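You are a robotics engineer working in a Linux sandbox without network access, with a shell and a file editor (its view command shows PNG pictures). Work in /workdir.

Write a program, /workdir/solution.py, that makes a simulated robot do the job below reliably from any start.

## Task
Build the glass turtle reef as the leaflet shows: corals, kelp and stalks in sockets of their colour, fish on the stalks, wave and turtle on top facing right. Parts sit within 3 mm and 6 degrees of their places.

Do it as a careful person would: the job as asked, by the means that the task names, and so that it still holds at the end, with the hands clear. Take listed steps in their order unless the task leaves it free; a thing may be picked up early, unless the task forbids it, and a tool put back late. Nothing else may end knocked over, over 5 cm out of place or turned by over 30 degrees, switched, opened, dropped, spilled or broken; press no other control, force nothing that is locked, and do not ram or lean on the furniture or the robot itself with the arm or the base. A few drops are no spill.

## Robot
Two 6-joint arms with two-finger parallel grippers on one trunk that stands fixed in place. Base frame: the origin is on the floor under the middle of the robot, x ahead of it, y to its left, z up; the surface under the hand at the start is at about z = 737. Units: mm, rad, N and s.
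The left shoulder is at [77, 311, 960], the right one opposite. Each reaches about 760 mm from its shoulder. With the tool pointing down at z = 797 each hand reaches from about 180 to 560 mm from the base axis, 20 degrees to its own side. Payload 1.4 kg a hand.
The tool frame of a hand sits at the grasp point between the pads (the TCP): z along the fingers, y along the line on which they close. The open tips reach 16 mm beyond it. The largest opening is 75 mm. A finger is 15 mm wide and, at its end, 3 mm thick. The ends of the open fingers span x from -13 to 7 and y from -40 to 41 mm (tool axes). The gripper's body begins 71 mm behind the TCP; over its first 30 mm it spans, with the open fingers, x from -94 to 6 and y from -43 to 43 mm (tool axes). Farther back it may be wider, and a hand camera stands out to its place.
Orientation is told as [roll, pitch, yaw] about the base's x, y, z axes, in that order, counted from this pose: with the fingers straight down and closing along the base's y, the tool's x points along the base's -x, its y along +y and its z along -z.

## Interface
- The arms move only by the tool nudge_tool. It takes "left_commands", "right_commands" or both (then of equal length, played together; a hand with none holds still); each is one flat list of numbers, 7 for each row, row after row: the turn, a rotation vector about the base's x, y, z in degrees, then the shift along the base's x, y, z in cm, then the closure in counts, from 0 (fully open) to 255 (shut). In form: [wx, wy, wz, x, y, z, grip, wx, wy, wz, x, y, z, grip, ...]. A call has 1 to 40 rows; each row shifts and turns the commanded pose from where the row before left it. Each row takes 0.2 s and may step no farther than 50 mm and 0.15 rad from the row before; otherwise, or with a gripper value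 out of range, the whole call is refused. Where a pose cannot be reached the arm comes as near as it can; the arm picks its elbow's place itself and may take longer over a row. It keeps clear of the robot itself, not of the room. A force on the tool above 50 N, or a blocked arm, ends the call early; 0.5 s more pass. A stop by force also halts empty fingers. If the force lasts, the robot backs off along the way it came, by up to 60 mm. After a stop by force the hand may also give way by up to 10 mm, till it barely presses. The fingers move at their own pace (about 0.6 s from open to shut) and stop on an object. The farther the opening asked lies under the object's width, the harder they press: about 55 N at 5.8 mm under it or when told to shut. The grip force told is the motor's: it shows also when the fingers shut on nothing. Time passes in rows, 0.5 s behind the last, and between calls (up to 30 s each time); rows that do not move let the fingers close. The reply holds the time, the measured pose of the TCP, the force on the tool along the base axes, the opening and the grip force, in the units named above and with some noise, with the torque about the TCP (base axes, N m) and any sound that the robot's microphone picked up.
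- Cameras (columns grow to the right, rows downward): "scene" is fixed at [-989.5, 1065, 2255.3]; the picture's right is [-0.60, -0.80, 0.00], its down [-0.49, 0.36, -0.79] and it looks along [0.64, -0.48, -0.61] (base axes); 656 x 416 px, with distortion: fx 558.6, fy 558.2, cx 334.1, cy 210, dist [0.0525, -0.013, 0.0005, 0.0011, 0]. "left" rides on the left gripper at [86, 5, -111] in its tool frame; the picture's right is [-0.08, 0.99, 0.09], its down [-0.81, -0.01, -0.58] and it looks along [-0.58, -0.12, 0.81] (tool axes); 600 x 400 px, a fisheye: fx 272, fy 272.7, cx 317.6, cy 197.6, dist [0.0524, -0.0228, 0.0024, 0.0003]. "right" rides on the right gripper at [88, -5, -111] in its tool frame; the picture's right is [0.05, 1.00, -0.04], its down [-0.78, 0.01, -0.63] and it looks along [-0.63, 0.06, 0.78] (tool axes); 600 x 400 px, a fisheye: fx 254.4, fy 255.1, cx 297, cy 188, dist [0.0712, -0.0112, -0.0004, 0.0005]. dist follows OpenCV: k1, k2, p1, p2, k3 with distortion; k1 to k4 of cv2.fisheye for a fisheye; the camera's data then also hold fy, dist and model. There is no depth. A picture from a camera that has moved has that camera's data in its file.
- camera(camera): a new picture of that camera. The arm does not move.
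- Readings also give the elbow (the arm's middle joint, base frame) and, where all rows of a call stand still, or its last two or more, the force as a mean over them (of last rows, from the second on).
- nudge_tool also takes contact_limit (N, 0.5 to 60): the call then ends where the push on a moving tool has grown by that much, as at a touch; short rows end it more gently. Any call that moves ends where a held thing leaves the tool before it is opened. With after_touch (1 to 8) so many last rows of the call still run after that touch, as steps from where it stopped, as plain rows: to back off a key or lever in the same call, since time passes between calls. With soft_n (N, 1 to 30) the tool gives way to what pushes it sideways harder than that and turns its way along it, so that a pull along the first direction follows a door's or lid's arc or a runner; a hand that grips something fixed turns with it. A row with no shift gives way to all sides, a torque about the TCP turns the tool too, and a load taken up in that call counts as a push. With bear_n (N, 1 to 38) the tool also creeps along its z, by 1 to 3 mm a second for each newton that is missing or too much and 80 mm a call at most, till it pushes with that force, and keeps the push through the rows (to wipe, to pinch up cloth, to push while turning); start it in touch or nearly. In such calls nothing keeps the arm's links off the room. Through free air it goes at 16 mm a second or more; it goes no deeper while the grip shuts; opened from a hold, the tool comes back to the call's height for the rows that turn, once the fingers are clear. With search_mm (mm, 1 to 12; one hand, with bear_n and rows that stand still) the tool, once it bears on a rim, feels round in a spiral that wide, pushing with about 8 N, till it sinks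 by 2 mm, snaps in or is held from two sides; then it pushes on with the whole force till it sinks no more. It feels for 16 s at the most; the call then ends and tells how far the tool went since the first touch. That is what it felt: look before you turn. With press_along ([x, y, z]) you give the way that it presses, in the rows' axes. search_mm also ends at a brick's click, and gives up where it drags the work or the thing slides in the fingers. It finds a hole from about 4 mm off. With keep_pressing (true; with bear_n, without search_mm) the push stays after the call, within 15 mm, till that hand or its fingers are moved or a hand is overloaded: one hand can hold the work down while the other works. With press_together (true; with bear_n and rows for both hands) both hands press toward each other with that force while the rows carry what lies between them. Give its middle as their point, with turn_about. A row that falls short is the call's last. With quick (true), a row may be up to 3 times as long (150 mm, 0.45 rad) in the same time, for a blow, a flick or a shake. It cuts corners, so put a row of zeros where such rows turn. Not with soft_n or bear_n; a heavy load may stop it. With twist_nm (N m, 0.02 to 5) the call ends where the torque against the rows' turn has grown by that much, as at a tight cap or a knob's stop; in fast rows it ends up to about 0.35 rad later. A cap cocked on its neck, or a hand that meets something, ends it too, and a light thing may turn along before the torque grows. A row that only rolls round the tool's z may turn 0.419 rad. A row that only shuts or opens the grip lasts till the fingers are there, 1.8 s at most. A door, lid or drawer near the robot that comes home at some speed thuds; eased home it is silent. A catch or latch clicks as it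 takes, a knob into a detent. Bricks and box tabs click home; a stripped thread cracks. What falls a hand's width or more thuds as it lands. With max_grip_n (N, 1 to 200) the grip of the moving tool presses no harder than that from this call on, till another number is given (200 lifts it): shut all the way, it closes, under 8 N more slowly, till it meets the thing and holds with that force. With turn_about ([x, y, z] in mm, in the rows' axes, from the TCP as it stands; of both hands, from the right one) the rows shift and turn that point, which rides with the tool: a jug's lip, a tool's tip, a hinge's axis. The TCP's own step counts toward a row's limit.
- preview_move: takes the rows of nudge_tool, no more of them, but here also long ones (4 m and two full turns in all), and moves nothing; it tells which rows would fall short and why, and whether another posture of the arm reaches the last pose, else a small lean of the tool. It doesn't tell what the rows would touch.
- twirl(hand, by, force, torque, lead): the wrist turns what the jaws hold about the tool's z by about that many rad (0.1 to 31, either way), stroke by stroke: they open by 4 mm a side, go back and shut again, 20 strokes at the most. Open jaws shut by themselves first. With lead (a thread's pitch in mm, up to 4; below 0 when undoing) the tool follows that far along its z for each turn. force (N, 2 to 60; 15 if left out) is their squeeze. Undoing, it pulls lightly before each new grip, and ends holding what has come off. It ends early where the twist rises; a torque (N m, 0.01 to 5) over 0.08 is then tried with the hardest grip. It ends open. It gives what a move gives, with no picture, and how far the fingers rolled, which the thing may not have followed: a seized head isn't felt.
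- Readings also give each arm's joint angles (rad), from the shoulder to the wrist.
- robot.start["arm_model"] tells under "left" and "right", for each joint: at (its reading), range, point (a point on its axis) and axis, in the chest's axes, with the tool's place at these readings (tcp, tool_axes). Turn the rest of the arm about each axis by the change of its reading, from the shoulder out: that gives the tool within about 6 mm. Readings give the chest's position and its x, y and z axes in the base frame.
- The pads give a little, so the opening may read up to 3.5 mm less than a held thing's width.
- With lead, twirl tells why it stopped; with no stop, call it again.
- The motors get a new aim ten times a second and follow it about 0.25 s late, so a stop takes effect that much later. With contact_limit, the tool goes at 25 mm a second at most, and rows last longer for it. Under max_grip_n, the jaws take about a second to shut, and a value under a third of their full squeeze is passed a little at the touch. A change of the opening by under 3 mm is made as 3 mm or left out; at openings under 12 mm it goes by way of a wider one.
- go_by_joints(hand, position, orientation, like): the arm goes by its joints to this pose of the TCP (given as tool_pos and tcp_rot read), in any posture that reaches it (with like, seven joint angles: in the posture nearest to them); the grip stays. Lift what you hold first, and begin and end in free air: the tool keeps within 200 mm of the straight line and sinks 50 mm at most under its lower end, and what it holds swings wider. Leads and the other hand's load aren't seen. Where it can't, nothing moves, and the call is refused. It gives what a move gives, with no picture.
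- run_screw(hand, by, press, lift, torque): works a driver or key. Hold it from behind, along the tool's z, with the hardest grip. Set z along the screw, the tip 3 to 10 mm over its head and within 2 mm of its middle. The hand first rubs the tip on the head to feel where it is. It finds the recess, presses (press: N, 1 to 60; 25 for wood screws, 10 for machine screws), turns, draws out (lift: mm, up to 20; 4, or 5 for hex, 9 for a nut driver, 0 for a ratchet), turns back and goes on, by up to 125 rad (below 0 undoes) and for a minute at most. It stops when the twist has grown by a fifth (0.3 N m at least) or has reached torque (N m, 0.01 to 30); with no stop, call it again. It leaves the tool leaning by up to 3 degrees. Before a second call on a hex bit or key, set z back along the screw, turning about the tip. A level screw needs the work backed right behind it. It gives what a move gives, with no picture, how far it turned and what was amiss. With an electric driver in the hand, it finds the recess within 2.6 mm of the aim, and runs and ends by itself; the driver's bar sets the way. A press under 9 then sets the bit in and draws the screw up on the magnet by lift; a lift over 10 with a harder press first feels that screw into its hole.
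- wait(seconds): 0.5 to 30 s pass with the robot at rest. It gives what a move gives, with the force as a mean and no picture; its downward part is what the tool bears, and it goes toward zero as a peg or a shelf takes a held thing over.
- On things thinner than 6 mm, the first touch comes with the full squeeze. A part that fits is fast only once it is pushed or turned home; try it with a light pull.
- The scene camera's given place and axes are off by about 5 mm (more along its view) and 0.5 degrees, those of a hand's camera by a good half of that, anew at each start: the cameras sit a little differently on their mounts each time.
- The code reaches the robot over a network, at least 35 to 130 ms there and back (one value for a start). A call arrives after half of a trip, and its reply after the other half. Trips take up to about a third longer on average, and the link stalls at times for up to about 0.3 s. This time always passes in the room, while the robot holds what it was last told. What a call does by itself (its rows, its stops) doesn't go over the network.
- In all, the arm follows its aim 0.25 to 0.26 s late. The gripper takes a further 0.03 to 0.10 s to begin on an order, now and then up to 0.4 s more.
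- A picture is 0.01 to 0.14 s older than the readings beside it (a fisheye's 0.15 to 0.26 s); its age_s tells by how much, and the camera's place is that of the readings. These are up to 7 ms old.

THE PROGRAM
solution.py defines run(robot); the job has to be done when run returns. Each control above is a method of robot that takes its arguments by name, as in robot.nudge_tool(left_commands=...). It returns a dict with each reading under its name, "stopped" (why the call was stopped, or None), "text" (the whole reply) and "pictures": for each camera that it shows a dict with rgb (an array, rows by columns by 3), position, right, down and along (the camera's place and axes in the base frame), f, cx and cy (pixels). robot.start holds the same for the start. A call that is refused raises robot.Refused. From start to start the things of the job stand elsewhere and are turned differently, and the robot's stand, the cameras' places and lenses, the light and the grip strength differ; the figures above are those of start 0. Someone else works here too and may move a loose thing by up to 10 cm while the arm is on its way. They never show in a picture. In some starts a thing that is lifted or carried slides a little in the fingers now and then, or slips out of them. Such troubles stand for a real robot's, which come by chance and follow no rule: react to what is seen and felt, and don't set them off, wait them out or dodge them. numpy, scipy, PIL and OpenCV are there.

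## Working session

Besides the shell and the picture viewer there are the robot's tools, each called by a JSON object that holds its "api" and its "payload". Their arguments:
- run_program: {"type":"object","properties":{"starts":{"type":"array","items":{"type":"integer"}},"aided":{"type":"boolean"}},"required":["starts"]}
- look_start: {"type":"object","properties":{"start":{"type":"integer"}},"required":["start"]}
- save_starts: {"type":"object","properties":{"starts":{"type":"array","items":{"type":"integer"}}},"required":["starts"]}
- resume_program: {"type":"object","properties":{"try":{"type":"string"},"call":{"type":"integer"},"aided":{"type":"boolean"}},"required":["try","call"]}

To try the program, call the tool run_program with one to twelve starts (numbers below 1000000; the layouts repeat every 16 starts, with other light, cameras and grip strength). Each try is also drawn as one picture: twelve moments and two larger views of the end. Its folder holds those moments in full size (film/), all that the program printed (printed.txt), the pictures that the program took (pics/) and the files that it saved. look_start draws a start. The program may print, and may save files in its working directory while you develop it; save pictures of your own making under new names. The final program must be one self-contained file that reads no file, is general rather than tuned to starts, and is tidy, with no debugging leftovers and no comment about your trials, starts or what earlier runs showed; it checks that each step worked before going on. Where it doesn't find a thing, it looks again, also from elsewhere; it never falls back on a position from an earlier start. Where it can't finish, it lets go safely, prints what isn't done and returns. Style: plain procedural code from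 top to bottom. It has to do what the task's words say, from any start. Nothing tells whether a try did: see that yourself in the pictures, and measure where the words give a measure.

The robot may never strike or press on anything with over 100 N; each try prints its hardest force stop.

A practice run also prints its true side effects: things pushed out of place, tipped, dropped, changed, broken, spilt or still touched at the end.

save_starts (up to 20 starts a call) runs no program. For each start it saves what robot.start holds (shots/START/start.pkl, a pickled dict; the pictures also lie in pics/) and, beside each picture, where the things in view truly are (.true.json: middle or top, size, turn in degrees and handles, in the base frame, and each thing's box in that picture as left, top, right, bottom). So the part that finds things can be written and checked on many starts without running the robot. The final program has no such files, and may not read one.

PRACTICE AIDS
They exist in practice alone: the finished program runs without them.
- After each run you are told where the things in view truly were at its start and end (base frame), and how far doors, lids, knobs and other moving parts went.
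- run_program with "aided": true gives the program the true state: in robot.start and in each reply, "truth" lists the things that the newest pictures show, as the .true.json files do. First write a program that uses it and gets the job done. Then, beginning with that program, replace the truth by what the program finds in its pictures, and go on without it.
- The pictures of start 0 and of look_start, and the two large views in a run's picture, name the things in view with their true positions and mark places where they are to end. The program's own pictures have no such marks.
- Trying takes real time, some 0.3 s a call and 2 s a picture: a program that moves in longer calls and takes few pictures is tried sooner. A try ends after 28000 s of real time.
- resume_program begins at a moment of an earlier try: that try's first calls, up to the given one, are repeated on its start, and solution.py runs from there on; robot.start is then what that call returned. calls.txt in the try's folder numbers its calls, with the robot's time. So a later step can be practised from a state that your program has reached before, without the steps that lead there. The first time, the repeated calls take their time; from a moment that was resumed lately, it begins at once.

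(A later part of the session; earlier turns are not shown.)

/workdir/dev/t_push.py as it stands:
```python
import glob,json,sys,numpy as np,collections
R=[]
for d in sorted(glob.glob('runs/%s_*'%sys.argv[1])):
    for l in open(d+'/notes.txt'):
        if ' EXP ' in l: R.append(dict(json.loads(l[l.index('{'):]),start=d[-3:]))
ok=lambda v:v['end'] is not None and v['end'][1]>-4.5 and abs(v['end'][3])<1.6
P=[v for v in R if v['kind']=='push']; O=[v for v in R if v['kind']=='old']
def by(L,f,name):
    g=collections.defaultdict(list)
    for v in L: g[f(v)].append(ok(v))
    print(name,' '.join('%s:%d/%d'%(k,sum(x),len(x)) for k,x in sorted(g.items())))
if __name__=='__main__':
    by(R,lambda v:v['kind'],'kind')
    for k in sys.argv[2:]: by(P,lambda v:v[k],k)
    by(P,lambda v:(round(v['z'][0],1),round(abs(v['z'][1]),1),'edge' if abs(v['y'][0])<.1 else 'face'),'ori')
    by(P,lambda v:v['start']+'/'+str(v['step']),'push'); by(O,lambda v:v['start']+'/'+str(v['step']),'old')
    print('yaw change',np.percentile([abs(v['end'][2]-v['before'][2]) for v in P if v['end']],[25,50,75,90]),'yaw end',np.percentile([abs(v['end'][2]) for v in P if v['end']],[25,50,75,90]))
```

```bash
cd /workdir && python3 - <<'E'
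import sys
sys.argv=['','029']; __name__='x'
exec(open('dev/t_push.py').read())
G=[v for v in P if v['gap']==4]
for v in G:
    print(v['start'],v['step'],v['fwd'],v['nose'],'h%.1f'%v['half'],'z',v['z'],'B',v['before'][1:4],'|',' '.join('(%.1f,%.1f,%.1f>%.1f/%.0f/y%.0f)'%(*s[0],s[1][3],s[1][1],s[1][2]) for s in v['steps']),'E',v['end'] and v['end'][0:4],'' if ok(v) else 'BAD')
E
cat src/i_grip.py | sed -n 1,80p; cat src/f_move.py
```

```text
172 17 4.5 4.5 h1.7 z [0.0, -0.71, -0.71] B [-1.68, -6.15, 0.33] | (6.4,-1.5,3.0>4.8/5/y-6) (3.2,0.5,0.5>3.8/3/y-4) (1.3,-0.8,2.1>0.8/-0/y-4) E [0.93, -1.44, -5.71, -0.13] 
172 17 4.5 3.0 h2.2 z [0.0, -0.71, -0.71] B [-1.44, -5.71, -0.13] | (7.8,-0.3,1.6>5.3/6/y-6) (0.1,-0.2,0.1>0.2/-1/y-6) E [1.07, -1.63, -6.92, -0.01] 
172 16 6.5 4.5 h1.7 z [0.0, 0.0, -1.0] B [-11.78, 0.54, -2.99] | (8.3,0.4,0.6>5.6/7/y-7) (2.8,1.0,1.5>2.4/3/y-8) (1.7,-0.5,-0.1>0.7/1/y-7) E [0.39, -0.45, -6.98, -0.27] 
172 16 6.5 0.0 h1.7 z [-0.0, 0.26, -0.97] B [-11.18, 0.58, -2.7] | (8.1,0.3,0.8>5.3/8/y-10) (-1.4,0.2,0.9>-0.1/-1/y-11) E [0.44, -0.61, -11.43, -0.0] 
172 17 6.5 3.0 h1.7 z [0.0, -0.71, -0.71] B [-1.63, -6.92, -0.01] | (8.2,0.5,2.5>5.3/8/y-3) (1.4,-0.2,-0.2>0.7/0/y-5) E [0.41, -2.01, -3.65, 0.12] 
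172 15 4.5 1.5 h1.9 z [0.0, -0.87, -0.5] B [-12.76, 2.41, -2.72] | (4.3,-1.1,2.9>2.9/3/y4) (1.4,0.6,1.8>0.7/0/y4) E [0.6, -0.69, 0.32, 0.07] 
172 16 6.5 1.5 h1.7 z [-0.0, 0.71, -0.71] B [-0.96, -9.68, 0.36] | (7.9,-0.9,1.3>5.3/7/y-13) (0.4,0.9,1.2>0.1/-0/y-15) E [-1.28, -0.64, -14.49, 0.08] 
172 16 4.5 0.0 h1.7 z [0.0, 0.0, -1.0] B [-12.28, -2.29, -3.05] | (6.7,-0.5,0.8>4.8/5/y-0) (-2.0,-0.6,1.9>0.1/-1/y-0) E [0.28, -1.17, -0.76, 0.18] 
172 17 6.5 0.0 h1.7 z [0.0, -0.71, -0.71] B [-11.72, -0.42, -3.59] | (8.0,-0.5,2.1>5.3/7/y3) (-2.0,0.2,0.2>0.2/-2/y7) E [0.65, -1.74, 6.39, 0.14] 
173 16 4.5 3.0 h2.0 z [0.0, -0.5, -0.87] B [-11.04, -0.92, -2.7] | (6.8,0.1,1.3>4.5/3/y0) (2.3,-1.6,2.4>0.8/1/y1) E [-4.23, -3.82, 1.03, -2.03] BAD
173 16 6.5 0.0 h1.8 z [-0.0, 0.26, -0.97] B [-3.82, 1.03, -2.03] | (8.4,0.8,1.4>6.6/4/y2) (-1.5,-0.5,0.4>-0.1/-1/y-1) E [1.22, -0.98, -1.5, -0.07] 
173 17 6.5 0.0 h2.0 z [-0.0, 0.71, -0.71] B [-11.01, -0.74, -3.09] | (7.4,1.7,2.2>5.1/4/y2) (-1.7,-1.4,1.1>-0.3/-1/y-1) E [-0.8, -1.54, 0.69, -0.15] 
173 17 4.5 1.5 h1.8 z [0.0, -0.71, -0.71] B [-11.91, -0.12, -3.3] | (4.9,-0.0,2.1>3.1/3/y-4) (0.9,0.2,0.4>0.5/-1/y-5) E [0.38, -1.31, -1.94, 0.19] 
173 15 6.5 4.5 h2.0 z [0.0, -0.71, -0.71] B [-12.19, 1.21, -3.53] | (8.2,-0.9,0.9>-3.6/-12/y1) (4.5,-0.6,0.7>-3.6/-12/y1) E [0.11, 4.43, 2.48, 4.43] BAD
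173 16 6.5 3.0 h1.9 z [-0.0, 0.5, -0.87] B [-7.23, -1.98, -3.34] | (8.9,1.3,2.4>6.2/6/y-0) (0.7,-0.9,0.4>0.6/-1/y-1) E [0.5, -1.03, 1.21, 0.76] 
173 16 4.5 1.5 h1.9 z [-0.0, 0.71, -0.71] B [-11.94, -0.27, -3.32] | (6.3,1.0,2.6>4.6/5/y-4) (0.8,0.3,0.8>0.2/-1/y-6) E [-0.09, -0.42, 1.2, 0.43] 
174 15 4.5 0.0 h1.9 z [0.0, -0.26, -0.97] B [-12.12, 0.6, -2.97] | (8.0,0.8,1.2>6.1/4/y2) (-0.8,0.9,0.3>-1.1/-0/y1) E [0.11, -0.51, 2.24, -0.72] 
174 15 4.5 3.0 h1.9 z [0.0, -0.5, -0.87] B [-10.9, -0.85, -3.19] | (6.9,-0.3,0.5>5.4/2/y-1) (1.6,-1.0,1.1>1.1/1/y0) E [-0.95, -0.24, 0.36, -0.06] 
174 17 4.5 0.0 h1.9 z [-0.0, 0.5, -0.87] B [-12.48, 0.88, -3.21] | (6.4,1.0,2.6>4.3/5/y3) (-1.9,-2.1,-0.0>0.0/-0/y1) E [-0.27, -0.2, 2.53, 0.08] 
174 16 6.5 0.0 h1.6 z [-0.0, 0.5, -0.87] B [-11.83, -1.79, -3.3] | (8.0,0.4,2.3>4.6/11/y-5) (-1.1,0.6,1.2>-0.2/-1/y-4) E [0.3, -0.22, -2.57, -0.19] 
174 15 6.5 1.5 h2.0 z [0.0, -0.71, -0.71] B [-11.17, 0.57, -3.8] | (6.5,-0.6,1.6>4.5/4/y-0) (-0.0,0.7,0.9>-0.2/-0/y0) E [-0.19, -1.06, 2.06, -0.09] 
174 15 4.5 1.5 h1.9 z [0.0, -0.71, -0.71] B [-11.76, 0.39, -3.49] | (4.7,-0.6,1.6>3.7/0/y-3) (0.4,0.9,0.8>-0.6/-0/y-2) E [-0.18, -1.2, -1.02, -0.74] 
174 17 6.5 1.5 h2.5 z [-0.0, 0.26, -0.97] B [-0.76, 10.35, -0.09] | (9.1,-0.1,2.5>5.6/7/y8) (-1.4,-0.6,0.2>-0.1/-1/y10) E [0.49, -0.55, 9.26, -0.18] 
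174 16 6.5 0.0 h1.9 z [0.0, 0.0, -1.0] B [-12.62, -0.78, -3.11] | (6.8,-2.1,0.6>5.4/2/y-0) (-1.6,1.5,2.4>-0.0/-0/y-1) E [0.37, -0.85, -0.69, 0.02] 
174 16 4.5 3.0 h2.5 z [0.0, -0.71, -0.71] B [-2.25, -3.78, -1.53] | (6.8,-0.9,1.1>4.3/5/y-2) (0.9,-0.3,1.0>-0.3/-0/y-2) E [0.0, -0.56, -3.37, -0.34] 
174 15 6.5 0.0 h1.9 z [0.0, -0.26, -0.97] B [-11.07, -0.23, -3.31] | (7.3,-1.0,1.2>5.4/2/y0) (-0.7,0.7,0.1>-0.7/-0/y-2) E [-0.38, -0.32, -1.46, -0.7] 
175 17 4.5 4.5 h1.9 z [0.0, -0.5, -0.87] B [-11.59, 2.53, -2.82] | (6.8,0.3,0.8>4.0/5/y-2) (4.2,1.1,0.0>1.8/2/y-3) (1.4,-0.3,1.1>1.3/2/y-4) (-0.7,0.2,0.3>-0.9/-1/y-3) E [-2.82, -0.88, -3.63, -0.97] 
175 15 4.5 0.0 h1.9 z [0.0, -0.87, -0.5] B [-0.5, 7.15, -0.08] | (6.4,-0.4,1.2>4.2/1/y2) (-1.6,-0.9,1.9>-0.7/-1/y0) E [1.24, -0.49, -2.16, -0.65] 
175 17 4.5 0.0 h1.9 z [0.0, -0.71, -0.71] B [-0.94, -9.62, -0.3] | (5.1,-1.4,3.0>3.6/3/y-5) (-1.0,1.0,0.7>0.1/-1/y-3) E [0.27, -1.66, -1.19, 0.05] 
175 17 6.5 3.0 h1.9 z [0.0, -0.71, -0.71] B [-10.37, 0.73, -2.75] | (8.6,-0.7,2.6>1.4/-6/y-19) (0.6,0.4,0.2>1.1/-6/y-33) E [-6.83, -6.95, -35.38, 0.96] BAD
175 16 6.5 4.5 h1.9 z [-0.0, 0.71, -0.71] B [-9.76, 0.93, -2.75] | (8.3,1.9,1.6>6.3/4/y0) (3.1,-0.5,0.7>1.8/1/y4) (0.8,-0.6,1.3>-0.4/1/y4) E [0.21, -0.99, 4.21, -0.28] 
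175 16 6.5 0.0 h1.9 z [0.0, -0.26, -0.97] B [-11.21, 0.68, -3.37] | (7.6,0.1,2.2>5.2/4/y2) (-1.4,0.5,1.4>-0.2/-2/y3) E [0.11, -1.04, 2.65, -0.07] 
175 16 4.5 0.0 h1.9 z [0.0, 0.0, -1.0] B [-11.18, 1.84, -3.17] | (6.3,0.4,2.6>4.5/0/y-2) (-2.3,0.7,1.1>-0.6/-2/y1) E [0.33, -1.03, 0.13, -0.5] 
175 15 4.5 4.5 h1.9 z [0.0, -0.71, -0.71] B [-10.8, 1.36, -2.91] | (6.4,-0.6,2.3>4.3/3/y-3) (4.5,-0.3,2.1>2.7/3/y-2) (0.6,0.1,0.4>-0.6/-1/y-4) E [-0.64, -0.99, -8.38, -0.5] 
175 16 4.5 0.0 h1.9 z [-0.0, 0.71, -0.71] B [-11.95, 0.5, -3.16] | (6.0,1.1,1.1>5.3/-0/y-3) (-1.0,-0.2,1.1>-0.7/-2/y-1) E [-0.26, -0.82, -0.99, -0.8] 
181 15 4.5 1.5 h1.8 z [0.0, -0.87, -0.5] B [-2.93, -3.12, -1.8] | (5.6,-0.7,1.1>4.1/4/y-1) (0.5,1.2,-0.8>-0.3/-1/y-2) E [1.0, -0.97, -3.74, -0.23] 
181 15 4.5 0.0 h2.1 z [0.0, -0.26, -0.97] B [-11.23, 0.5, -3.14] | (-5.6,2.5,5.5>-4.1/-13/y5) (50.6,1.9,-10.6>2.3/2/y6) (31.9,0.7,0.9>-3.5/-10/y19) E [1.76, -14.28, 34.85, -4.11] BAD
181 16 4.5 1.5 h1.8 z [0.0, -0.5, -0.87] B [-12.35, -0.9, -2.79] | (7.3,-1.7,0.8>4.6/7/y3) (-0.6,0.0,0.7>-0.9/-2/y1) E [1.72, -5.26, 1.77, -2.5] BAD
181 16 4.5 4.5 h1.8 z [0.0, -0.5, -0.87] B [-5.26, 1.77, -2.5] | (7.7,-1.4,1.7>4.6/9/y-2) (3.1,0.0,2.0>1.8/2/y-4) (1.8,0.5,0.5>0.9/1/y-4) E [0.86, -0.37, -3.42, -0.15] 
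181 16 6.5 1.5 h1.8 z [0.0, -0.71, -0.71] B [-11.48, 0.07, -2.91] | (8.0,-1.6,2.1>5.4/10/y8) (0.2,0.2,1.0>-0.2/-2/y10) E [-0.43, -0.13, 4.48, -0.48] 
181 17 6.5 4.5 h2.0 z [-0.0, 0.5, -0.87] B [-11.64, -2.65, -3.21] | (7.6,1.4,1.1>5.0/7/y0) (3.2,-0.1,0.8>1.2/2/y1) (0.7,-0.4,1.2>0.0/-1/y0) E [0.19, -1.34, -0.31, 0.27] 
181 17 6.5 4.5 h1.8 z [-0.0, 0.5, -0.87] B [-1.1, 6.72, 0.8] | (8.0,0.4,0.4>5.0/8/y4) (3.1,0.4,1.2>3.6/4/y4) (0.1,-0.2,0.9>0.1/0/y4) E [-0.18, 0.13, 3.0, -0.22] 
181 16 4.5 3.0 h2.0 z [0.0, -0.5, -0.87] B [-5.84, -1.81, -3.18] | (6.6,0.2,1.7>4.0/6/y3) (1.6,-0.9,1.1>0.5/-0/y1) E [-1.33, -0.32, 1.73, 0.1] 
181 17 6.5 1.5 h1.8 z [0.0, -0.26, -0.97] B [-11.68, -1.41, -3.13] | (8.5,0.1,3.4>6.0/9/y5) (0.1,-1.3,0.1>0.2/0/y8) E [-0.37, -1.71, 6.43, 0.49] 
181 17 6.5 0.0 h1.8 z [0.0, 0.0, -1.0] B [-1.71, 6.43, 0.49] | (7.4,0.7,0.9>4.7/8/y6) (-1.0,-0.7,0.6>0.2/-1/y9) E [0.76, -0.34, 9.87, 0.15] 
181 16 4.5 0.0 h1.8 z [0.0, -0.26, -0.97] B [-12.36, -0.95, -2.72] | (6.6,-0.7,2.6>5.1/3/y2) (-0.1,-0.7,0.6>0.3/-1/y2) E [-0.73, -0.59, 1.29, 0.25] 
181 17 6.5 0.0 h1.8 z [-0.0, 0.71, -0.71] B [-1.01, 6.43, -0.29] | (7.9,1.0,1.1>6.0/5/y4) (-2.1,0.3,0.8>0.3/-2/y4) E [0.88, -0.96, 4.76, 0.46] 
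181 17 6.5 1.5 h1.8 z [-0.0, 0.71, -0.71] B [-0.96, 4.76, 0.46] | (8.2,0.1,2.3>5.8/6/y4) (-0.4,0.5,1.5>0.5/-1/y4) E [0.76, -1.16, 3.8, 0.38] 
182 15 4.5 3.0 h1.9 z [0.0, -0.71, -0.71] B [-11.6, 3.4, -3.13] | (7.3,0.0,0.6>5.1/6/y-1) (2.0,-0.8,0.8>1.1/1/y-2) E [-0.2, -0.21, 3.9, 0.45] 
182 15 6.5 4.5 h2.1 z [0.0, -0.5, -0.87] B [-11.05, -2.04, -3.32] | (6.8,-1.1,1.2>4.9/6/y-1) (3.6,0.5,1.0>4.0/4/y-1) (2.0,0.9,0.1>1.1/0/y-2) E [-0.4, -0.71, -1.61, 0.45] 
182 17 6.5 1.5 h2.1 z [-0.0, 0.5, -0.87] B [-12.32, 0.71, -3.24] | (8.4,-0.5,1.6>5.2/7/y-0) (-0.0,-0.9,0.3>0.6/-1/y2) E [-0.1, -0.45, 3.94, 0.68] 
182 17 4.5 4.5 h2.1 z [-0.0, 0.5, -0.87] B [-12.24, -0.89, -3.0] | (6.1,0.6,2.2>4.2/2/y-1) (2.3,-0.3,0.7>0.7/-0/y-0) E [-0.31, 0.18, 0.75, 0.65] 
182 17 4.5 0.0 h2.1 z [-0.0, 0.71, -0.71] B [-11.24, -0.6, -3.23] | (6.2,1.1,2.3>4.0/2/y5) (-2.0,-0.6,1.4>0.1/-1/y2) E [0.28, -1.23, -1.35, 0.61] 
182 16 4.5 4.5 h1.9 z [0.0, -0.26, -0.97] B [-12.21, 0.24, -3.21] | (7.1,-0.7,1.4>5.1/4/y0) (3.6,-0.7,2.7>3.9/4/y1) (1.5,-0.0,0.1>0.6/-0/y1) E [-0.87, -0.82, 1.28, 0.59] 
182 16 6.5 1.5 h1.9 z [0.0, -0.5, -0.87] B [-12.14, -0.66, -3.14] | (8.3,0.0,2.1>5.3/11/y6) (0.9,-1.2,2.0>0.1/0/y5) E [-0.54, -0.51, 7.02, 0.26] 
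182 15 4.5 0.0 h1.9 z [0.0, -0.87, -0.5] B [-10.9, 0.59, -3.03] | (5.3,-1.0,2.9>3.9/2/y3) (-1.1,1.0,-0.3>0.2/-1/y2) E [0.99, -1.07, 1.35, 0.37] 
182 15 4.5 0.0 h2.1 z [0.0, -0.5, -0.87] B [-11.28, -0.7, -2.94] | (5.5,-0.6,2.9>4.1/4/y-1) (-1.2,1.1,-0.5>0.4/-1/y-1) E [-0.02, -0.08, -2.71, 0.31] 
182 15 4.5 1.5 h2.1 z [0.0, -0.87, -0.5] B [-11.41, 0.51, -2.77] | (4.7,-0.9,0.9>3.3/4/y2) (0.5,0.2,1.5>0.2/-1/y1) E [0.89, -0.85, -1.19, 0.19] 
182 17 6.5 3.0 h1.9 z [0.0, 0.0, -1.0] B [-12.58, -0.65, -2.9] | (7.4,-0.7,0.3>5.0/6/y1) (1.2,-0.7,0.0>0.1/0/y3) E [-0.07, -0.88, 1.63, 0.04] 
182 17 4.5 0.0 h2.1 z [0.0, 0.0, -1.0] B [-11.6, -1.97, -3.28] | (7.1,-0.3,1.9>4.6/5/y-3) (-2.5,-0.8,0.7>-0.1/-1/y-1) E [0.53, -0.47, -1.92, -0.05] 
182 16 6.5 0.0 h2.1 z [0.0, -0.5, -0.87] B [-0.07, 10.37, 0.37] | (8.5,0.5,1.3>4.9/10/y17) (-1.2,-0.8,1.9>0.3/-1/y19) E [-0.54, -1.01, 20.41, 0.35] 
182 16 6.5 0.0 h2.1 z [-0.0, 0.71, -0.71] B [-11.28, -1.98, -3.06] | (8.6,-0.7,0.8>5.6/8/y-1) (-1.5,1.5,1.6>0.8/-1/y-2) E [-0.79, -0.31, -4.56, 0.76] 
182 16 6.5 0.0 h2.1 z [-0.0, 0.71, -0.71] B [-0.31, -4.56, 0.76] | (9.0,-0.5,0.5>5.1/12/y-9) (-1.1,1.9,1.9>0.2/-3/y-7) E [-0.46, -0.7, -4.32, 0.21] 
182 15 6.5 3.0 h2.1 z [0.0, -0.71, -0.71] B [-11.13, 0.11, -3.36] | (7.1,-0.9,1.9>5.0/5/y1) (1.7,1.1,0.0>1.0/-0/y-1) E [-0.02, -0.26, -0.65, 0.64] 
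184 16 4.5 0.0 h1.7 z [0.0, -0.71, -0.71] B [-11.0, -1.58, -3.28] | (6.3,0.3,0.6>4.5/5/y1) (-1.0,-2.2,3.1>-0.2/-0/y2) E [1.09, 0.26, 2.15, -0.17] 
184 16 4.5 1.5 h1.7 z [0.0, -0.71, -0.71] B [-12.34, -1.22, -2.89] | (4.5,-0.7,3.1>4.0/3/y0) (2.2,-0.8,0.0>0.8/1/y-0) E [0.91, -1.21, 0.83, -1.61] BAD
184 15 4.5 4.5 h1.7 z [0.0, -0.71, -0.71] B [-9.82, -6.37, -2.23] | (4.3,-1.4,3.6>3.2/3/y-4) (3.4,0.6,-0.6>2.2/1/y-3) (2.8,1.1,0.5>1.9/1/y-3) (0.9,0.1,2.3>0.3/-1/y-3) E [0.66, -0.86, -2.11, 0.18] 
184 17 6.5 0.0 h1.7 z [-0.0, 0.71, -0.71] B [-13.16, -0.86, -3.2] | (7.5,0.0,1.2>5.8/6/y0) (-1.2,-0.5,0.7>0.6/-1/y1) E [-0.33, -0.87, 0.95, 0.22] 
184 16 6.5 0.0 h1.7 z [0.0, -0.71, -0.71] B [-0.04, 6.85, -0.26] | (8.0,0.2,0.4>4.8/11/y6) (-0.8,-1.4,1.7>-0.1/-0/y9) E [1.23, 0.01, 9.21, -0.24] 
184 16 6.5 4.5 h1.7 z [0.0, -0.71, -0.71] B [0.01, 9.21, -0.24] | (8.1,0.4,0.9>4.5/10/y8) (4.2,-1.8,2.3>3.9/4/y13) (1.6,-0.2,1.5>-0.1/0/y12) E [1.11, 0.15, 11.92, -0.55] 
184 15 6.5 0.0 h1.7 z [0.0, -0.71, -0.71] B [-0.48, 10.91, -0.15] | (4.8,-0.6,0.6>3.3/3/y6) (-0.2,-0.1,2.9>-0.1/-1/y6) E [0.65, -0.96, 10.47, -0.09] 
184 15 6.5 1.5 h1.8 z [0.0, -0.71, -0.71] B [-11.68, -4.25, -3.47] | (5.9,-1.0,3.4>4.2/4/y-2) (1.4,1.3,-1.6>0.5/-1/y-3) E [0.29, -1.26, -1.08, 0.04] 
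186 17 6.5 3.0 h1.7 z [-0.0, 0.71, -0.71] B [-10.02, -0.43, -0.86] | (7.9,1.6,2.3>5.1/6/y3) (1.2,-0.6,0.3>-0.0/0/y3) E [-2.28, -0.38, 2.54, 0.01] 
186 17 4.5 0.0 h1.8 z [-0.0, 0.71, -0.71] B [-7.12, 0.06, 0.1] | (6.2,0.5,0.5>4.9/3/y-1) (-2.0,-0.4,0.6>0.5/-2/y0) E [0.02, -1.35, 0.47, 0.2] 
186 15 6.5 4.5 h1.8 z [0.0, -0.87, -0.5] B [-10.49, -2.52, -2.31] | (7.7,-0.3,-0.1>4.4/11/y-0) (5.1,-1.0,1.9>4.5/5/y5) (1.1,0.2,1.2>0.1/0/y6) E [0.54, -0.49, 7.35, -0.27] 
186 16 4.5 3.0 h1.8 z [-0.0, 0.5, -0.87] B [-11.37, -1.68, -2.86] | (6.7,0.1,2.2>4.8/5/y0) (1.2,0.7,1.2>-0.1/1/y0) E [1.19, -0.6, -1.12, -0.29] 
186 16 4.5 1.5 h1.8 z [-0.0, 0.5, -0.87] B [-12.37, -2.35, -3.11] | (6.8,-0.4,0.6>4.9/5/y0) (-0.0,0.3,0.7>-0.1/-0/y0) E [0.55, -0.02, -0.21, -0.2] 
186 15 4.5 0.0 h1.8 z [0.0, -0.87, -0.5] B [-1.2, 8.81, -0.49] | (6.9,0.4,0.9>4.7/5/y5) (-0.5,-0.5,0.9>-0.2/0/y4) E [0.95, -0.4, 3.75, -0.28] 


# ---------------------------------------------------------------- choosing a grip
# A handle is a place where a part can be pinched: its middle, the line on which the fingers close,
# its width, and what speaks against it. A grip is the tool's pose on a handle, in the part's frame.

HANDLES = dict(
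    anemone=[((0, 0, 31), EY, 20.2, 0)], brain=[((0, 0, 27), EY, 22.2, 0)], staghorn=[((0, 0, 30), EY, 18.4, 0)],
    sponge=[((0, 0, 26), EY, 16.4, 0)], kelp=[((0, 0, 33), EY, 15, 0), ((0, 0, 48), EY, 15, 0.5)],
    stalk=[((0, 0, 32), EY, 7.2, 0), ((0, 0, 50), EY, 7.2, 0.3)],
    fish=[((0, 0, 14), EY, 14.5, 0), ((-2.3, 0, 16), EX, 33.5, 2.5), ((0, 0, 2), EY, 14.2, 3), ((0, 0, 1), EX, 14.2, 3)],
    wave=[((3.75, 0, 107), EX, 21.2, 0), ((3.75, 0, 110), EX, 21.2, 0.5), ((3.75, 0, 107), EY, 18.7, 0.2),
          ((3.75, 0, 110), EY, 18.7, 0.7), ((0, 0, 16), EX, 22.8, 1), ((0, 0, 13), EX, 22.8, 2.5),
          ((0, 0, 16), EY, 26, 3), ((0, 0, 14), EY, 26, 3.5), ((0, 0, 6), EX, 9, 1), ((0, 0, 6), EY, 15, 1),
          ((-13, 7, 60), EX, 20, 2), ((-13, -7, 60), EX, 20, 2), ((-9, 0, 81), EY, 47, 2.5), ((30, 0, 82), EZ, 31, 8),
          ((3.75, 0, 109), (0.75, 0.66, 0), 28, 4), ((3.75, 0, 109), (-0.75, 0.66, 0), 28, 4)],
    turtle=[((-2, 0, 22), EY, 35, 0), ((7, 0, 23), EX, 60, 2.5), ((0, 0, 3), EY, 7.2, 3), ((0, 0, 3), EX, 10.4, 3)])
PAD = np.array([-1.2, 0.0, 7.5])
SPREAD = 10.0
TIGHTNESS = np.array([np.inf, 6, 3, 1.2, 0.4, 0])
DETOUR = 4.0
AIR_LEVEL = 165.0


def spun(thing, grips):
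    """Each grip at all the turns that make no difference to the part."""
    spins = np.arange(24 if thing["kind"] in PEGS else 1)[:, None] * np.pi / 12
    return pose(turn(EZ * spins)) @ grips[:, None]


@lru_cache(32)
def free_grips(kind, scale):
    """The grips on a kind of part in which the open hand does not touch it: pose, width and cost."""
    rows, peg = [], kind in PEGS
    hulls = [ConvexHull(piece["hull"] * scale) for piece in SHAPES[kind]]
    for middle, across, width, cost in HANDLES[kind]:
        points, frame = hand_skin(width * scale + SPREAD - 4), turn(unit(np.cross(EY, across)) * np.arccos(across[1]))
        for flip in (0,) if peg else (0, np.pi):
            for lean in np.radians(np.arange(-90, 90.1, 7.5) if peg else np.arange(-180, 180, 15)):
                axes = frame @ tool_axes(flip, lean)
                hold = pose(axes, np.array(middle) * scale - axes @ PAD)
                cloud, gap = apply(hold, points), 2.0
                for hull in hulls:
                    near = cloud[((cloud > hull.min_bound - 2) & (cloud < hull.max_bound + 2)).all(1)]
                    gap = (near @ hull.equations[:, :3].T + hull.equations[:, 3]).max(1).min(initial=gap)
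                if gap > 0:
                    rows.append((hold, width * scale, cost + 0.6 * abs(np.sin(2 * lean)) + 0.5 * (2 - gap)))
    return rows


def grips_of(thing):
    """A part's grips, their widths and their costs. If it is held, the last is the grip that it is held by."""
    rows = free_grips(thing["kind"], round(size(), 2))
    if thing["hand"]:
        rows = rows + [(inverse(thing["seat"]), opening(thing["hand"]), 0)]
    return tuple(np.array(column) for column in zip(*rows))


def rate(thing, place, grips, widths, maps, loose=False):
    """For each hand and grip on the thing at this place, what speaks against it, and the tool's best pose."""
    tools = place @ spun(thing, grips)
    aloft = middle_of(thing, place)[2] > AIR_LEVEL
    costs, poses = np.full((2,) + tools.shape[:2], np.inf), np.array([tools, tools])
    for h, hand in enumerate(HANDS):
        q, room = motor_joints(hand, np.array([tools, shifted(tools, -BACK_OFF * tools[..., :3, 2]),
                                               shifted(tools, EZ * 30)]))
        q, room = q[0], room.min(0)
        for width in np.unique(widths):
            some = (room > 0.01) & (widths == width)[:, None]
            if not some.any():
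                continue
            cloud, rise = arm_skin(hand, q[some], hand_skin(width + SPREAD, CAMERA_SWEEP)), np.zeros(some.sum())
            if loose:
                most = np.clip(apply(tools[some], [PAD])[:, 0, 2] - cloud[..., 2].min(1) - 2, 0, 7)
                rise = np.clip((height_at(maps[0], cloud) + 0.8 - cloud[..., 2]).max(1), 0, most)
                cloud[..., 2] += rise[:, None]
            costs[h][some] = (TIGHTNESS[clearance(maps, cloud, 25 if aloft else 0.7)] + 0.2 * rise
                              + 100 * np.maximum(0.2 - room[some], 0) ** 2 + (not aloft) * 2 * tools[some, 2, 1] ** 2)
            poses[h][some, 2, 3] += rise
        for failed in (tool for who, tool in JOB["failures"] if who == hand):


# ---------------------------------------------------------------- moving


def counts(gap):
    return float(np.clip(round(255 - gap * 3.375), 0, 255))


def follow_load(hand):
    """Keeps the pose of what a hand holds up to date, and notices when it has slipped out."""
    thing = ARM[hand]["held"]
    if thing and opening(hand) < min(3.5, 0.5 * thing["width"]):
        note("DROPPED", thing["kind"], thing["pose"][:3, 3])  # DEV
        ARM[hand]["held"] = None
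        lose(thing)
    elif thing:
        thing["pose"] = tool_now(hand) @ thing["seat"]


def rows_for(hand, path):
    rows = []
    for last, aim in zip([ARM[hand]["command"], *path], path):
        step = difference(aim, last)
        rows += [*np.degrees(step[:3]).round(4), *(step[3:] / 10).round(4), ARM[hand]["grip"]]
    return {hand + "_commands": [float(value) for value in rows]}


def in_reach(hand, path):
    """Asks the robot whether the arm can go through these poses without meeting itself or a joint's end."""
    thinned = path[::-(len(path) // 40 + 1)][::-1]
    text = JOB["robot"].preview_move(**rows_for(hand, thinned))["text"]
    "fall short" in text and note("PREVIEW", text)  # DEV
    return "fall short" not in text


def play(hand, path, rest=1, **options):
    """Runs through poses of the motors, one a row; True if the hand was not stopped on the way."""
    arm = ARM[hand]
    path = list(path) or [arm["command"]]
    path += [path[-1]] * rest
    for first in range(0, len(path), 40):
        part, q = path[first:first + 40], arm_joints(hand, read_pose(hand))[0]
        JOB["reading"] = JOB["robot"].nudge_tool(**rows_for(hand, part), **options)
        arm["command"] = part[-1]
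        arm["slack"] = np.clip(arm["slack"] + q - arm_joints(hand, read_pose(hand))[0], -PLAY, PLAY)
        lag = difference(arm["command"], read_pose(hand))
        note(" move", hand, len(part), "at", tool_now(hand)[:3, 3], "lag", lag[3:], "%.1f" % np.degrees(np.linalg.norm(lag[:3])), "F", JOB["reading"][hand + "_wrist_force"], "gap", opening(hand), JOB["reading"][hand + "_grasp_force"], JOB["reading"]["stopped"] or "", extra_text(JOB["reading"]))  # DEV
        for each in HANDS:
            follow_load(each)
        if JOB["reading"]["stopped"] or "out of reach" in JOB["reading"]["text"] or np.linalg.norm(lag[3:]) > 25:
            arm["command"] = read_pose(hand)
            return False
    return True


def motor_pose(hand, tool):
    """The pose to command so that the tool truly gets to this pose on the board."""
    q = motor_joints(hand, nudged(tool, -local_error(hand, tool)))[0]
    link = arm_joints(hand, read_pose(hand))[0] + ARM[hand]["slack"]
    return arm_chain(hand, q - np.clip(ARM[hand]["slack"] + 3 * (link - q), -PLAY, PLAY))[-1]


def line(a, b, stride, twist=0.1):
    """Poses from a (left out) to b, at most stride mm and twist rad apart."""
    way = difference(b, a)
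    count = int(max(1, np.ceil(np.linalg.norm(way[3:]) / stride), np.ceil(np.linalg.norm(way[:3]) / twist)))
    return [nudged(a, way * k / count) for k in range(1, count + 1)]


def glide(hand, tool, stride=10.0, rest=1, **options):
    """A straight move to a pose on the board."""
    return play(hand, line(ARM[hand]["command"], motor_pose(hand, tool), stride), rest, **options)


def settle(hand, tool, spot, within):
    """Leads the command on past the joints' friction, till the spot that rides with the tool is where it should be."""
    rider = apply(inverse(tool), spot)
    for k in range(5):
        miss = spot - apply(tool_now(hand), rider)
        step = board_from_base(hand)[:3, :3].T @ np.clip(0.8 * miss, -2.5, 2.5)
        if np.linalg.norm(miss * (1, 1, 0.7)) < within or k == 4 or not play(hand, [shifted(ARM[hand]["command"], step)]):
            return np.linalg.norm(miss)


def grip(hand, gap, **options):
    ARM[hand]["grip"] = counts(gap)
    return play(hand, [], 2, **options)
```

```bash
cd /workdir && python3 - <<'E'
import sys
sys.argv=['','029']; __name__='x'
exec(open('dev/t_push.py').read())
G=[v for v in P if v['gap']==4 and v['fwd']==4.5]
good=lambda v: ok(v) and abs(v['end'][2])<4.2
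print(len(G),sum(map(ok,G)),sum(map(good,G)))
for n in (0,1.5,3,4.5): 
    H=[v for v in G if v['nose']==n]; print(n,len(H),sum(map(ok,H)),sum(map(good,H)))
for v in P:
    if v['start']=='181' and v['step']==15: print(v)
E
grep -n "EXP" runs/029_start181/notes.txt | grep -n '50\.6' | cut -c1-60
```

```text
39 35 32
0 16 15 15
1.5 9 7 7
3 7 6 5
4.5 7 7 5
{'step': 15, 'before': [-0.13, -12.09, 0.27, -3.27, -0.03, 0.12], 'time': 534.1, 'kind': 'push', 'hand': 'right', 'z': [0.0, -0.5, -0.87], 'y': [1.0, 0.0, 0.0], 'fwd': 6.5, 'rise': 2, 'gap': 10.0, 'nose': 1.5, 'w0': [-5.38, 0.27, -0.94], 'off': [-5.65, 0.07, -3.65], 'call': 303, 'half': 4.817499999999999, 'F': [-0.8, -0.9, 0.4], 'steps': [[[9.46, -1.21, 1.07], [-0.71, 5.75, -1.33, 4.64, 0.17, -0.45], 0.9577464788732394], [[-2.79, 1.59, 0.44], [-0.54, -6.32, 2.42, -2.21, 0.19, -0.1], 0.8857142857142857]], 'end': [0.08, -4.16, -2.03, -2.65, -0.19, -0.32], 'start': '181'}
{'step': 15, 'before': [0.08, -4.16, -2.03, -2.65, -0.19, -0.32], 'time': 574.1, 'kind': 'push', 'hand': 'right', 'z': [0.0, -0.71, -0.71], 'y': [1.0, 0.0, 0.0], 'fwd': 6.5, 'rise': 2, 'gap': 10.0, 'nose': 1.5, 'w0': [-3.24, -0.2, -2.2], 'off': [-3.54, -0.35, -1.78], 'call': 331, 'half': 4.817499999999999, 'F': [-0.2, -0.3, -1.9], 'steps': [[[9.44, -0.54, 0.86], [0.73, 6.03, -2.38, 4.37, -0.11, -0.35], 0.8468468468468469], [[-1.68, 0.3, 1.6], [-0.63, 0.54, -3.16, 1.34, 0.61, -0.41], 0.8198198198198198], [[-4.08, 0.49, 0.3], [0.12, -2.85, -4.39, -1.7, 0.3, -0.2], 0.8260869565217391]], 'end': [1.04, -2.93, -3.12, -1.8, -0.41, -0.51], 'start': '181'}
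{'step': 15, 'before': [1.04, -2.93, -3.12, -1.8, -0.41, -0.51], 'time': 619.0, 'kind': 'push', 'hand': 'right', 'z': [0.0, -0.87, -0.5], 'y': [1.0, 0.0, 0.0], 'fwd': 4.5, 'rise': 2, 'gap': 4.0, 'nose': 1.5, 'w0': [-2.5, -0.69, -1.77], 'off': [-2.53, -1.07, -1.14], 'call': 366, 'half': 1.7675000000000018, 'F': [1.0, 0.1, -1.1], 'steps': [[[5.58, -0.69, 1.08], [-0.52, 3.95, -0.84, 4.11, -0.55, 0.1], 0.883495145631068], [[0.49, 1.2, -0.76], [-0.28, -0.55, -2.08, -0.32, -0.57, -0.04], 0.8557692307692307]], 'end': [1.0, -0.97, -3.74, -0.23, -0.4, -0.11], 'start': '181'}
{'step': 15, 'before': [0.34, -11.23, 0.5, -3.14, 0.21, 0.0], 'time': 699.8, 'kind': 'push', 'hand': 'right', 'z': [0.0, -0.26, -0.97], 'y': [1.0, 0.0, 0.0], 'fwd': 4.5, 'rise': 2, 'gap': 4.0, 'nose': 0.0, 'w0': [-8.94, -1.23, -0.92], 'off': [-5.63, 0.09, -3.66], 'call': 424, 'half': 2.1174999999999997, 'F': [-3.8, -9.8, 23.5], 'steps': [[[-5.62, 2.45, 5.54], [-2.94, -13.24, 5.39, -4.09, 1.96, -0.43], 0.9172932330827067], [[50.63, 1.88, -10.62], [-0.86, 2.26, 5.97, 2.27, 1.28, -0.12], 0.376], [[31.93, 0.69, 0.91], [-0.15, -9.97, 18.53, -3.51, 1.56, -0.04], 0.44761904761904764]], 'end': [1.76, -14.28, 34.85, -4.11, 0.17, -0.1], 'start': '181'}
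6:573:[467] EXP {"step": 15, "before": [0.34, -11.23, 0.5, -
```

```bash
cd /workdir && dev/evr 029_start181 405 467 | cut -c1-220; cat src/b_parts.py | sed -n 1,125p
```

```text
== 029_start181
[409] CONFIRM fish 1 0.83 [-0.47 -0.54 -0.85 0.29 -0.32 0.11]
[467] CONFIRM fish 2 0.61 [4.08 1.13 16.35 1.39 -0.6 -0.06]
[467] EXP {"step": 15, "before": [0.34, -11.23, 0.5, -3.14, 0.21, 0.0], "time": 699.8, "kind": "push", "hand": "right", "z": [0.0,
[467] PLAN 16 fish


# ---------------------------------------------------------------- the parts
# Each part is a few convex pieces in a frame of its own: origin at its foot, z up, x the way it faces.
# A piece has a colour and a weight that tells how closely it follows the true outline.

WOOD_HUE = 33
# For each colour: its usual hue and saturation, how far a pixel's hue may be off, and the least share of that saturation.
HUES = dict(red=(8, 0.6, 12, 0.72), orange=(21, 0.7, 11, 0.72), yellow=(45, 0.68, 12, 0.72), green=(100, 0.52, 32, 0.48),
            teal=(158, 0.35, 32, 0.33), purple=(294, 0.42, 38, 0.48), pink=(-10, 0.45, 23, 0.38))
BALL = 1.02 * np.array([(np.sqrt(1 - z * z) * np.cos(2.4 * k), np.sqrt(1 - z * z) * np.sin(2.4 * k), z)
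                        for k, z in enumerate(np.linspace(-0.99, 0.99, 90))])


def box_corners(low, high):
    return np.array([(x, y, z) for x in (low[0], high[0]) for y in (low[1], high[1]) for z in (low[2], high[2])], float)


def block(x, y, bottom, top):
    return box_corners((-x, -y, bottom), (x, y, top))


def drum(*rims):
    """A round body through these rims: radius (or the two radii of an oval) and height."""
    angles = np.arange(20) * np.pi / 10
    return np.vstack([np.c_[np.c_[np.cos(angles), np.sin(angles)] * r, np.full(20, z)] for r, z in rims])


def egg(*middle_and_radii):
    return BALL * middle_and_radii[3:] + middle_and_radii[:3]


def limb(*eggs):
    return [np.r_[egg(*a), egg(*b)] for a, b in zip(eggs, eggs[1:])]


def pieces(colour, weight, *bodies):
    return [dict(hull=body[ConvexHull(body).vertices], colour=colour, weight=weight) for body in bodies]


def coral(colour, weight, *crown):
    return (pieces(colour, 1, drum((3.8, 0), (3.8, 12.6)), drum((8.4, 12.6), (8.4, 20)))
            + pieces(colour, weight, *crown))


def turtle():
    flippers = (limb((16.1, 16.4, 20.8, 4.2, 4.2, 2.7), (17.3, 27.2, 19.8, 5.4, 5.4, 2.1),
                     (12, 37.9, 18.6, 4.8, 4.8, 1), (0, 46.6, 16.2, 1.2, 1.2, 0.7))
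                + limb((-18.9, 12.9, 19.1, 5.1, 5.1, 1.6), (-27.7, 19.6, 16.4, 2, 2, 0.8)))
    return pieces("green", 1, block(5.2, 3.6, 0, 12), block(9, 8, 12, 15), egg(0.2, 0, 22.4, 23.1, 18, 8.2),
                  egg(28.8, 0, 25.4, 8.8, 5.4, 5.8), *flippers, *(flipper * (1, -1, 1) for flipper in flippers))


def fish():
    tail = np.r_[box_corners((-14.5, -1.5, 14.6), (-14, 1.5, 18.6)), box_corners((-19.2, -1, 11.3), (-19, 1, 21.7))]
    return pieces("red", 1, drum((7.1, 0), (7.1, 9.1)), egg(0, 0, 16.6, 14.5, 7.4, 8), tail)


def wave():
    sections = ((-1.1, 23.6, 8.8, 10.6), (-6.2, 34.6, 10.3, 15), (-12.4, 49.9, 8.5, 20), (-14.7, 63.9, 6.6, 22.4),
                (-11.1, 76.3, 6.4, 22.9), (-2.8, 88, 4.5, 23.4), (7.5, 93.8, 4.3, 22.2), (24.6, 95.1, 3.7, 20.3),
                (33.7, 89.3, 4, 17), (38.5, 81.4, 3.2, 15.4), (35.4, 68.6, 1.6, 9.6), (25.5, 68.3, 1, 2.7))
    ribs = [np.r_[egg(x, half - r, z, r, r, r), egg(x, r - half, z, r, r, r)] for x, z, r, half in sections]
    body = [np.r_[a, b] for a, b in zip(ribs, ribs[1:])]
    return (pieces("glass", 1, block(4.2, 7.3, 0, 15.6), block(10.6, 11.6, 15.6, 22.2), *body[:7])
            + pieces("glass", 0.4, *body[7:]) + pieces("white", 0, block(10.6, 9.4, -17, 0) + SADDLE))


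def saddle_creases():
    """Points on the edges of the wave's white saddle: place, direction and the normals of the two faces."""
    rows = []
    for k in range(4):
        out, along = turn(EZ * k * np.pi / 2).T[:2]
        for half, side in (((10.6, 9.4, 0), out), ((5.4, 3.8, 0), EZ)):
            for t in np.linspace(-0.85, 0.85, int(1.5 * half[0])):
                rows.append(np.r_[SADDLE + (out + t * along) * half, along, EZ, side])
        rows += [np.r_[SADDLE + (out + along) * (10.6, 9.4, 0) - EZ * down, EZ, out, along] for down in range(1, 11)]
    return np.array(rows)


STALK_LENGTH = 62.4
SADDLE = np.array([3.75, 0.0, 111.3])
CREASES = saddle_creases()
SHAPES = dict(
    anemone=coral("pink", 0.1, drum((6.5, 20), (10.5, 37), (6, 42))),
    brain=coral("yellow", 1, egg(0, 0, 27.7, 11.1, 11.1, 10.6)),
    staghorn=coral("orange", 0, drum((3, 20), (9.9, 42), (4, 48.2))),
    sponge=coral("purple", 0.1, drum((8, 20), (8.8, 39), (6, 46.5))),
    kelp=coral("green", 0.05, drum((3, 20), (7, 35), (7, 52), (3, 68.7))),
    stalk=pieces("teal", 1, drum((3.78, 0), (3.78, STALK_LENGTH))),
    fish=fish(), wave=wave(), turtle=turtle())
PEGS = ("anemone", "brain", "staghorn", "sponge", "stalk", "kelp")


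def core_points(shape):
    """Points well inside a part's coloured pieces."""
    random, points = np.random.default_rng(0), []
    for piece in shape:
        if piece["colour"] == shape[0]["colour"]:
            hull, middle = piece["hull"], piece["hull"].mean(0)
            ends = random.choice(hull, (2, int(np.sqrt(ConvexHull(hull).area))))
            mixed = ends[0] + (ends[1] - ends[0]) * random.uniform(0, 0.5, (ends.shape[1], 1))
            inset = np.clip(1 - 4.5 / np.ptp(hull, axis=0), 0.3, 0.9) if piece["weight"] == 1 else (0.4, 0.4, 0.9)
            points.append(middle + (mixed - middle) * inset)
    return random.permutation(np.vstack(points))[:110]


CORES = {kind: core_points(shape) for kind, shape in SHAPES.items()}
FIXTURES = ([box_corners((x0, y0, 0), (x1, y1, z)) for (x0, x1, y0, y1), z in zip([MAT] + RACKS, (0, RACK_TOP, RACK_TOP))]
            + [drum((r, z)) + EX * MOUND_SLOT[0] for r, z in ((BASE_RADII + 1, BASE_TOP), (35, 28), (30, 35), (25, MOUND_SLOT[2]))]
            + [apply(pose(turn(EZ * np.radians(yaw)), (x, y, 0)), block(*CLEAT_SIZE[:2], 0, CLEAT_SIZE[2])) for x, y, yaw in CLEATS]
            + [block(18.8, 17.1, 0, 0) + WAVE_STAND, block(12.5, 13.5, 0, 0) + TURTLE_STAND]
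            + [drum((r, z)) + place for place in FISH_STANDS for r, z in ((10.5, 0), (3.6, 7.3))])
DEPTHS = dict(dict.fromkeys(PEGS, 12.6), stalk=14.0, fish=9.0, wave=15.6, turtle=12.0)
STALK_TOP, STALK_PIVOT = BASE_TOP - DEPTHS["stalk"] + STALK_LENGTH, BASE_TOP - DEPTHS["stalk"] / 2


def leaflet():
    """The leaflet's steps in their order: each part, and where its foot enters and which way it faces."""
    pegs = [(kind, pose(None, SOCKET_ENTRIES[k])) for kind in PEGS for k in np.argsort(-SOCKETS[:, 0])
            if RINGS[k] == SHAPES[kind][0]["colour"]]
    fishes = [("fish", pose(turn(EZ * np.radians(yaw)), np.r_[SOCKETS[k], STALK_TOP]))
              for k, yaw in ((0, 90), (4, 180), (11, 0))]
    mound = pose(turn(-EZ * np.pi / 2), MOUND_SLOT)
    return pegs + fishes + [("wave", mound), ("turtle", mound @ pose(None, SADDLE - EZ * DEPTHS["wave"]))]
```

```bash
cd /workdir && grep -n "" runs/029_start181/calls.txt | sed -n 405,440p | cut -c1-200; ls runs/029_start181; grep -E '^\[(40[5-9]|4[1-4][0-9])\]' runs/029_start181/notes.txt | cut -c1-200
```

```text
405:405 700.3 s preview_move
406:406 708.7 s nudge_tool
407:407 708.9 s preview_move
408:408 713.0 s nudge_tool
409:409 713.1 s camera
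410:410 715.6 s nudge_tool
411:411 715.6 s camera
412:412 716.5 s nudge_tool
413:413 717.2 s nudge_tool
414:414 718.0 s nudge_tool
415:415 718.8 s nudge_tool
416:416 719.6 s nudge_tool
417:417 720.3 s nudge_tool
418:418 721.1 s nudge_tool
419:419 721.9 s nudge_tool
420:420 722.6 s nudge_tool
421:421 723.4 s nudge_tool
422:422 723.9 s preview_move
423:423 731.5 s nudge_tool
424:424 731.6 s camera
425:425 733.0 s nudge_tool
426:426 735.0 s nudge_tool
427:427 735.7 s nudge_tool
428:428 736.5 s nudge_tool
429:429 737.3 s nudge_tool
430:430 738.1 s nudge_tool
431:431 738.8 s nudge_tool
432:432 739.6 s nudge_tool
433:433 740.4 s nudge_tool
434:434 741.2 s nudge_tool
435:435 741.9 s nudge_tool
436:436 742.7 s nudge_tool
437:437 742.8 s camera
438:438 744.5 s camera
439:439 746.2 s nudge_tool
440:440 747.0 s nudge_tool
calls.txt
ck
film
film.png
notes.txt
pics
printed.txt
rec.pkl
solution.py
[405] route left 0 3.9 39 [5 5] [50.02 60.  ]
[406]  move left 39 at [-298.24  569.99  306.72] lag [-1.74  1.61  1.03] 0.4 F [0.8, 0.0, 0.1] gap 34.9 0.0  
[407] route right 0 1.5 15 [5 5] [60. 60.]
[408]  move right 18 at [ 53.9   -5.02 124.95] lag [-2.06 -1.37 -0.15] 0.8 F [-0.9, -0.1, 0.3] gap 42.8 0.0  
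[409] look right 278/317  [-0.02 -0.05 -0.15 -0.14 -0.57  0.21] 
[409] CONFIRM fish 1 share 0.83 [-0.47 -0.54 -0.85  0.29 -0.32  0.11]
[410]  move right 9 at [64.4  -9.15 85.63] lag [-0.44  2.59 -5.34] 1.2 F [-1.4, -1.2, 7.1] gap 42.8 0.4  
[411] look right 270/299  [-0.16 -0.27 -0.19  1.12 -2.13  1.12] 
[412]  move right 1 at [ 66.5  -11.98  85.26] lag [-1.81  5.07 -6.02] 1.8 F [-0.2, -1.2, 11.3] gap 43.2 0.7  
[413]  move right 1 at [ 66.54 -11.86  84.46] lag [-3.46  7.35 -7.2 ] 2.8 F [1.1, -1.3, 13.8] gap 43.2 1.0  
[414]  move right 1 at [ 66.35 -11.98  83.44] lag [-4.81  9.84 -8.18] 3.6 F [0.1, -1.2, 15.8] gap 43.2 1.2  
[415]  move right 1 at [ 66.56 -12.11  83.04] lag [-6.57 12.42 -9.75] 4.1 F [0.0, -1.6, 16.3] gap 43.2 1.6  
[416]  move right 1 at [ 65.84 -11.8   82.02] lag [ -7.52  14.4  -10.73] 5.2 F [0.6, -2.3, 18.2] gap 43.6 2.2  
[417]  move right 1 at [ 66.22 -11.82  81.01] lag [ -9.36  16.86 -11.08] 6.1 F [0.6, -4.1, 18.6] gap 43.6 2.1  
[418]  move right 1 at [ 65.59 -10.91  80.87] lag [-10.5   18.24 -11.66] 6.6 F [-0.5, -4.2, 18.5] gap 43.6 3.1  
[419]  move right 1 at [ 65.28 -10.54  80.64] lag [-11.63  20.18 -12.05] 7.2 F [0.6, -4.4, 19.2] gap 43.6 3.1  
[420]  move right 1 at [ 64.96 -10.17  80.12] lag [-0.94  1.89  0.05] 0.7 F [0.6, -4.7, 20.5] gap 43.6 3.3  
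[421]  move right 1 at [64.22 -9.69 80.  ] lag [-1.31  3.55  0.04] 1.2 F [0.9, -4.9, 21.0] gap 43.6 3.8  
[422] route left 0 3.2 32 [5 5] [60.   45.13]
[423]  move left 35 at [ -5.3  102.3  108.16] lag [ 0.88  1.7  -0.64] 0.3 F [-0.1, 0.8, 0.4] gap 34.9 0.1  
[424] look left 153/247  [-0.03  0.05 -0.05 -0.05 -0.11  0.5 ] 
[425]  move right 3 at [ 62.94 -11.79  80.55] lag [ 0.29  5.75 -0.56] 1.5 F [0.3, -5.4, 19.7] gap 37.4 4.2  
[426]  move right 7 at [ 62.82 -10.63  81.75] lag [ 4.21 14.26  1.44] 3.4 F [-1.9, -7.8, 21.6] gap 37.4 4.3  
[427]  move right 1 at [ 62.75 -10.57  81.79] lag [ 5.37 15.6   2.38] 3.6 F [-2.0, -6.9, 21.4] gap 37.4 4.7  
[428]  move right 1 at [62.67 -9.98 82.62] lag [ 6.49 16.42  2.5 ] 3.9 F [-1.3, -10.4, 19.8] gap 37.4 4.6  
[429]  move right 1 at [62.13 -9.07 82.98] lag [ 8.01 17.02  2.56] 4.0 F [-1.8, -9.1, 18.7] gap 37.4 4.2  
[430]  move right 1 at [61.82 -8.51 83.32] lag [ 9.71 18.14  2.37] 4.3 F [-2.0, -9.4, 19.3] gap 37.8 4.9  
[431]  move right 1 at [61.44 -7.91 83.34] lag [11.65 19.31  2.25] 4.7 F [-2.3, -9.7, 20.1] gap 37.8 5.7  
[432]  move right 1 at [60.6  -6.67 83.68] lag [14.19 19.72  1.83] 5.0 F [-3.1, -9.7, 19.7] gap 37.8 4.7  
[433]  move right 1 at [60.34 -5.54 83.96] lag [16.67 19.95  1.18] 5.7 F [-2.9, -10.8, 20.7] gap 37.8 5.8  
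[434]  move right 1 at [60.07 -4.93 83.78] lag [ 2.47  1.03 -0.32] 0.5 F [-3.1, -10.3, 23.0] gap 37.8 5.5  
[435]  move right 1 at [60.49 -3.39 84.33] lag [ 4.15  1.06 -1.21] 0.8 F [-3.0, -10.0, 22.9] gap 37.8 5.5  
[436]  move right 1 at [60.9  -2.62 84.24] lag [ 5.92  2.09 -1.87] 1.3 F [-3.8, -9.8, 23.5] gap 37.8 6.2  
[437] look right 259/294 S [-0.85 -0.59 -0.51  1.77 -5.72  3.76] 
[438] look left 148/248  [-0.02  0.01 -0.12 -0.22 -0.48  0.56] 
[439]  move right 5 at [ 57.38 -12.13  82.23] lag [ 8.95 10.32 -0.11] 3.7 F [-3.3, -11.7, 30.2] gap 38.2 7.4  
[440]  move right 1 at [ 58.26 -11.84  82.18] lag [10.43 11.75 -0.08] 4.1 F [-5.6, -12.6, 30.3] gap 38.2 7.5  
[441]  move right 1 at [ 59.18 -11.31  82.34] lag [11.91 12.78 -0.2 ] 4.3 F [-4.9, -13.1, 30.9] gap 38.2 7.8  
[442]  move right 1 at [ 60.13 -10.75  82.21] lag [13.28 13.71 -0.12] 4.5 F [-4.8, -13.9, 30.2] gap 38.2 7.1  
[443]  move right 1 at [62.35 -9.45 83.08] lag [13.26 14.44 -0.95] 4.6 F [-5.3, -12.3, 30.4] gap 38.2 7.4  
[444]  move right 1 at [69.43 -5.18 83.86] lag [ 6.91 13.18 -2.17] 3.6 F [-2.5, -12.7, 30.0] gap 38.2 7.0  
[445]  move right 1 at [68.66 50.41 68.6 ] lag [ -6.85 -37.58  11.16] 10.1 F [0.8, 0.7, 0.8] gap 36.7 0.1  
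[446]  move right 1 at [65.31 49.23 67.4 ] lag [ 1.14 -1.04  3.22] 0.5 F [2.9, 1.1, -0.2] gap 36.7 0.1  
[447]  move right 1 at [63.72 48.3  70.06] lag [ 1.28 -1.69  2.63] 0.4 F [2.9, 0.7, -0.5] gap 36.7 0.0  
[448]  move right 1 at [63.47 47.67 72.  ] lag [ 1.19 -2.67  2.73] 0.5 F [2.7, 0.9, -0.2] gap 36.7 0.0  
[449]  move right 1 at [63.38 45.03 73.48] lag [ 1.77 -2.19  3.33] 0.6 F [3.2, 0.9, 0.1] gap 36.7 0.1  
```

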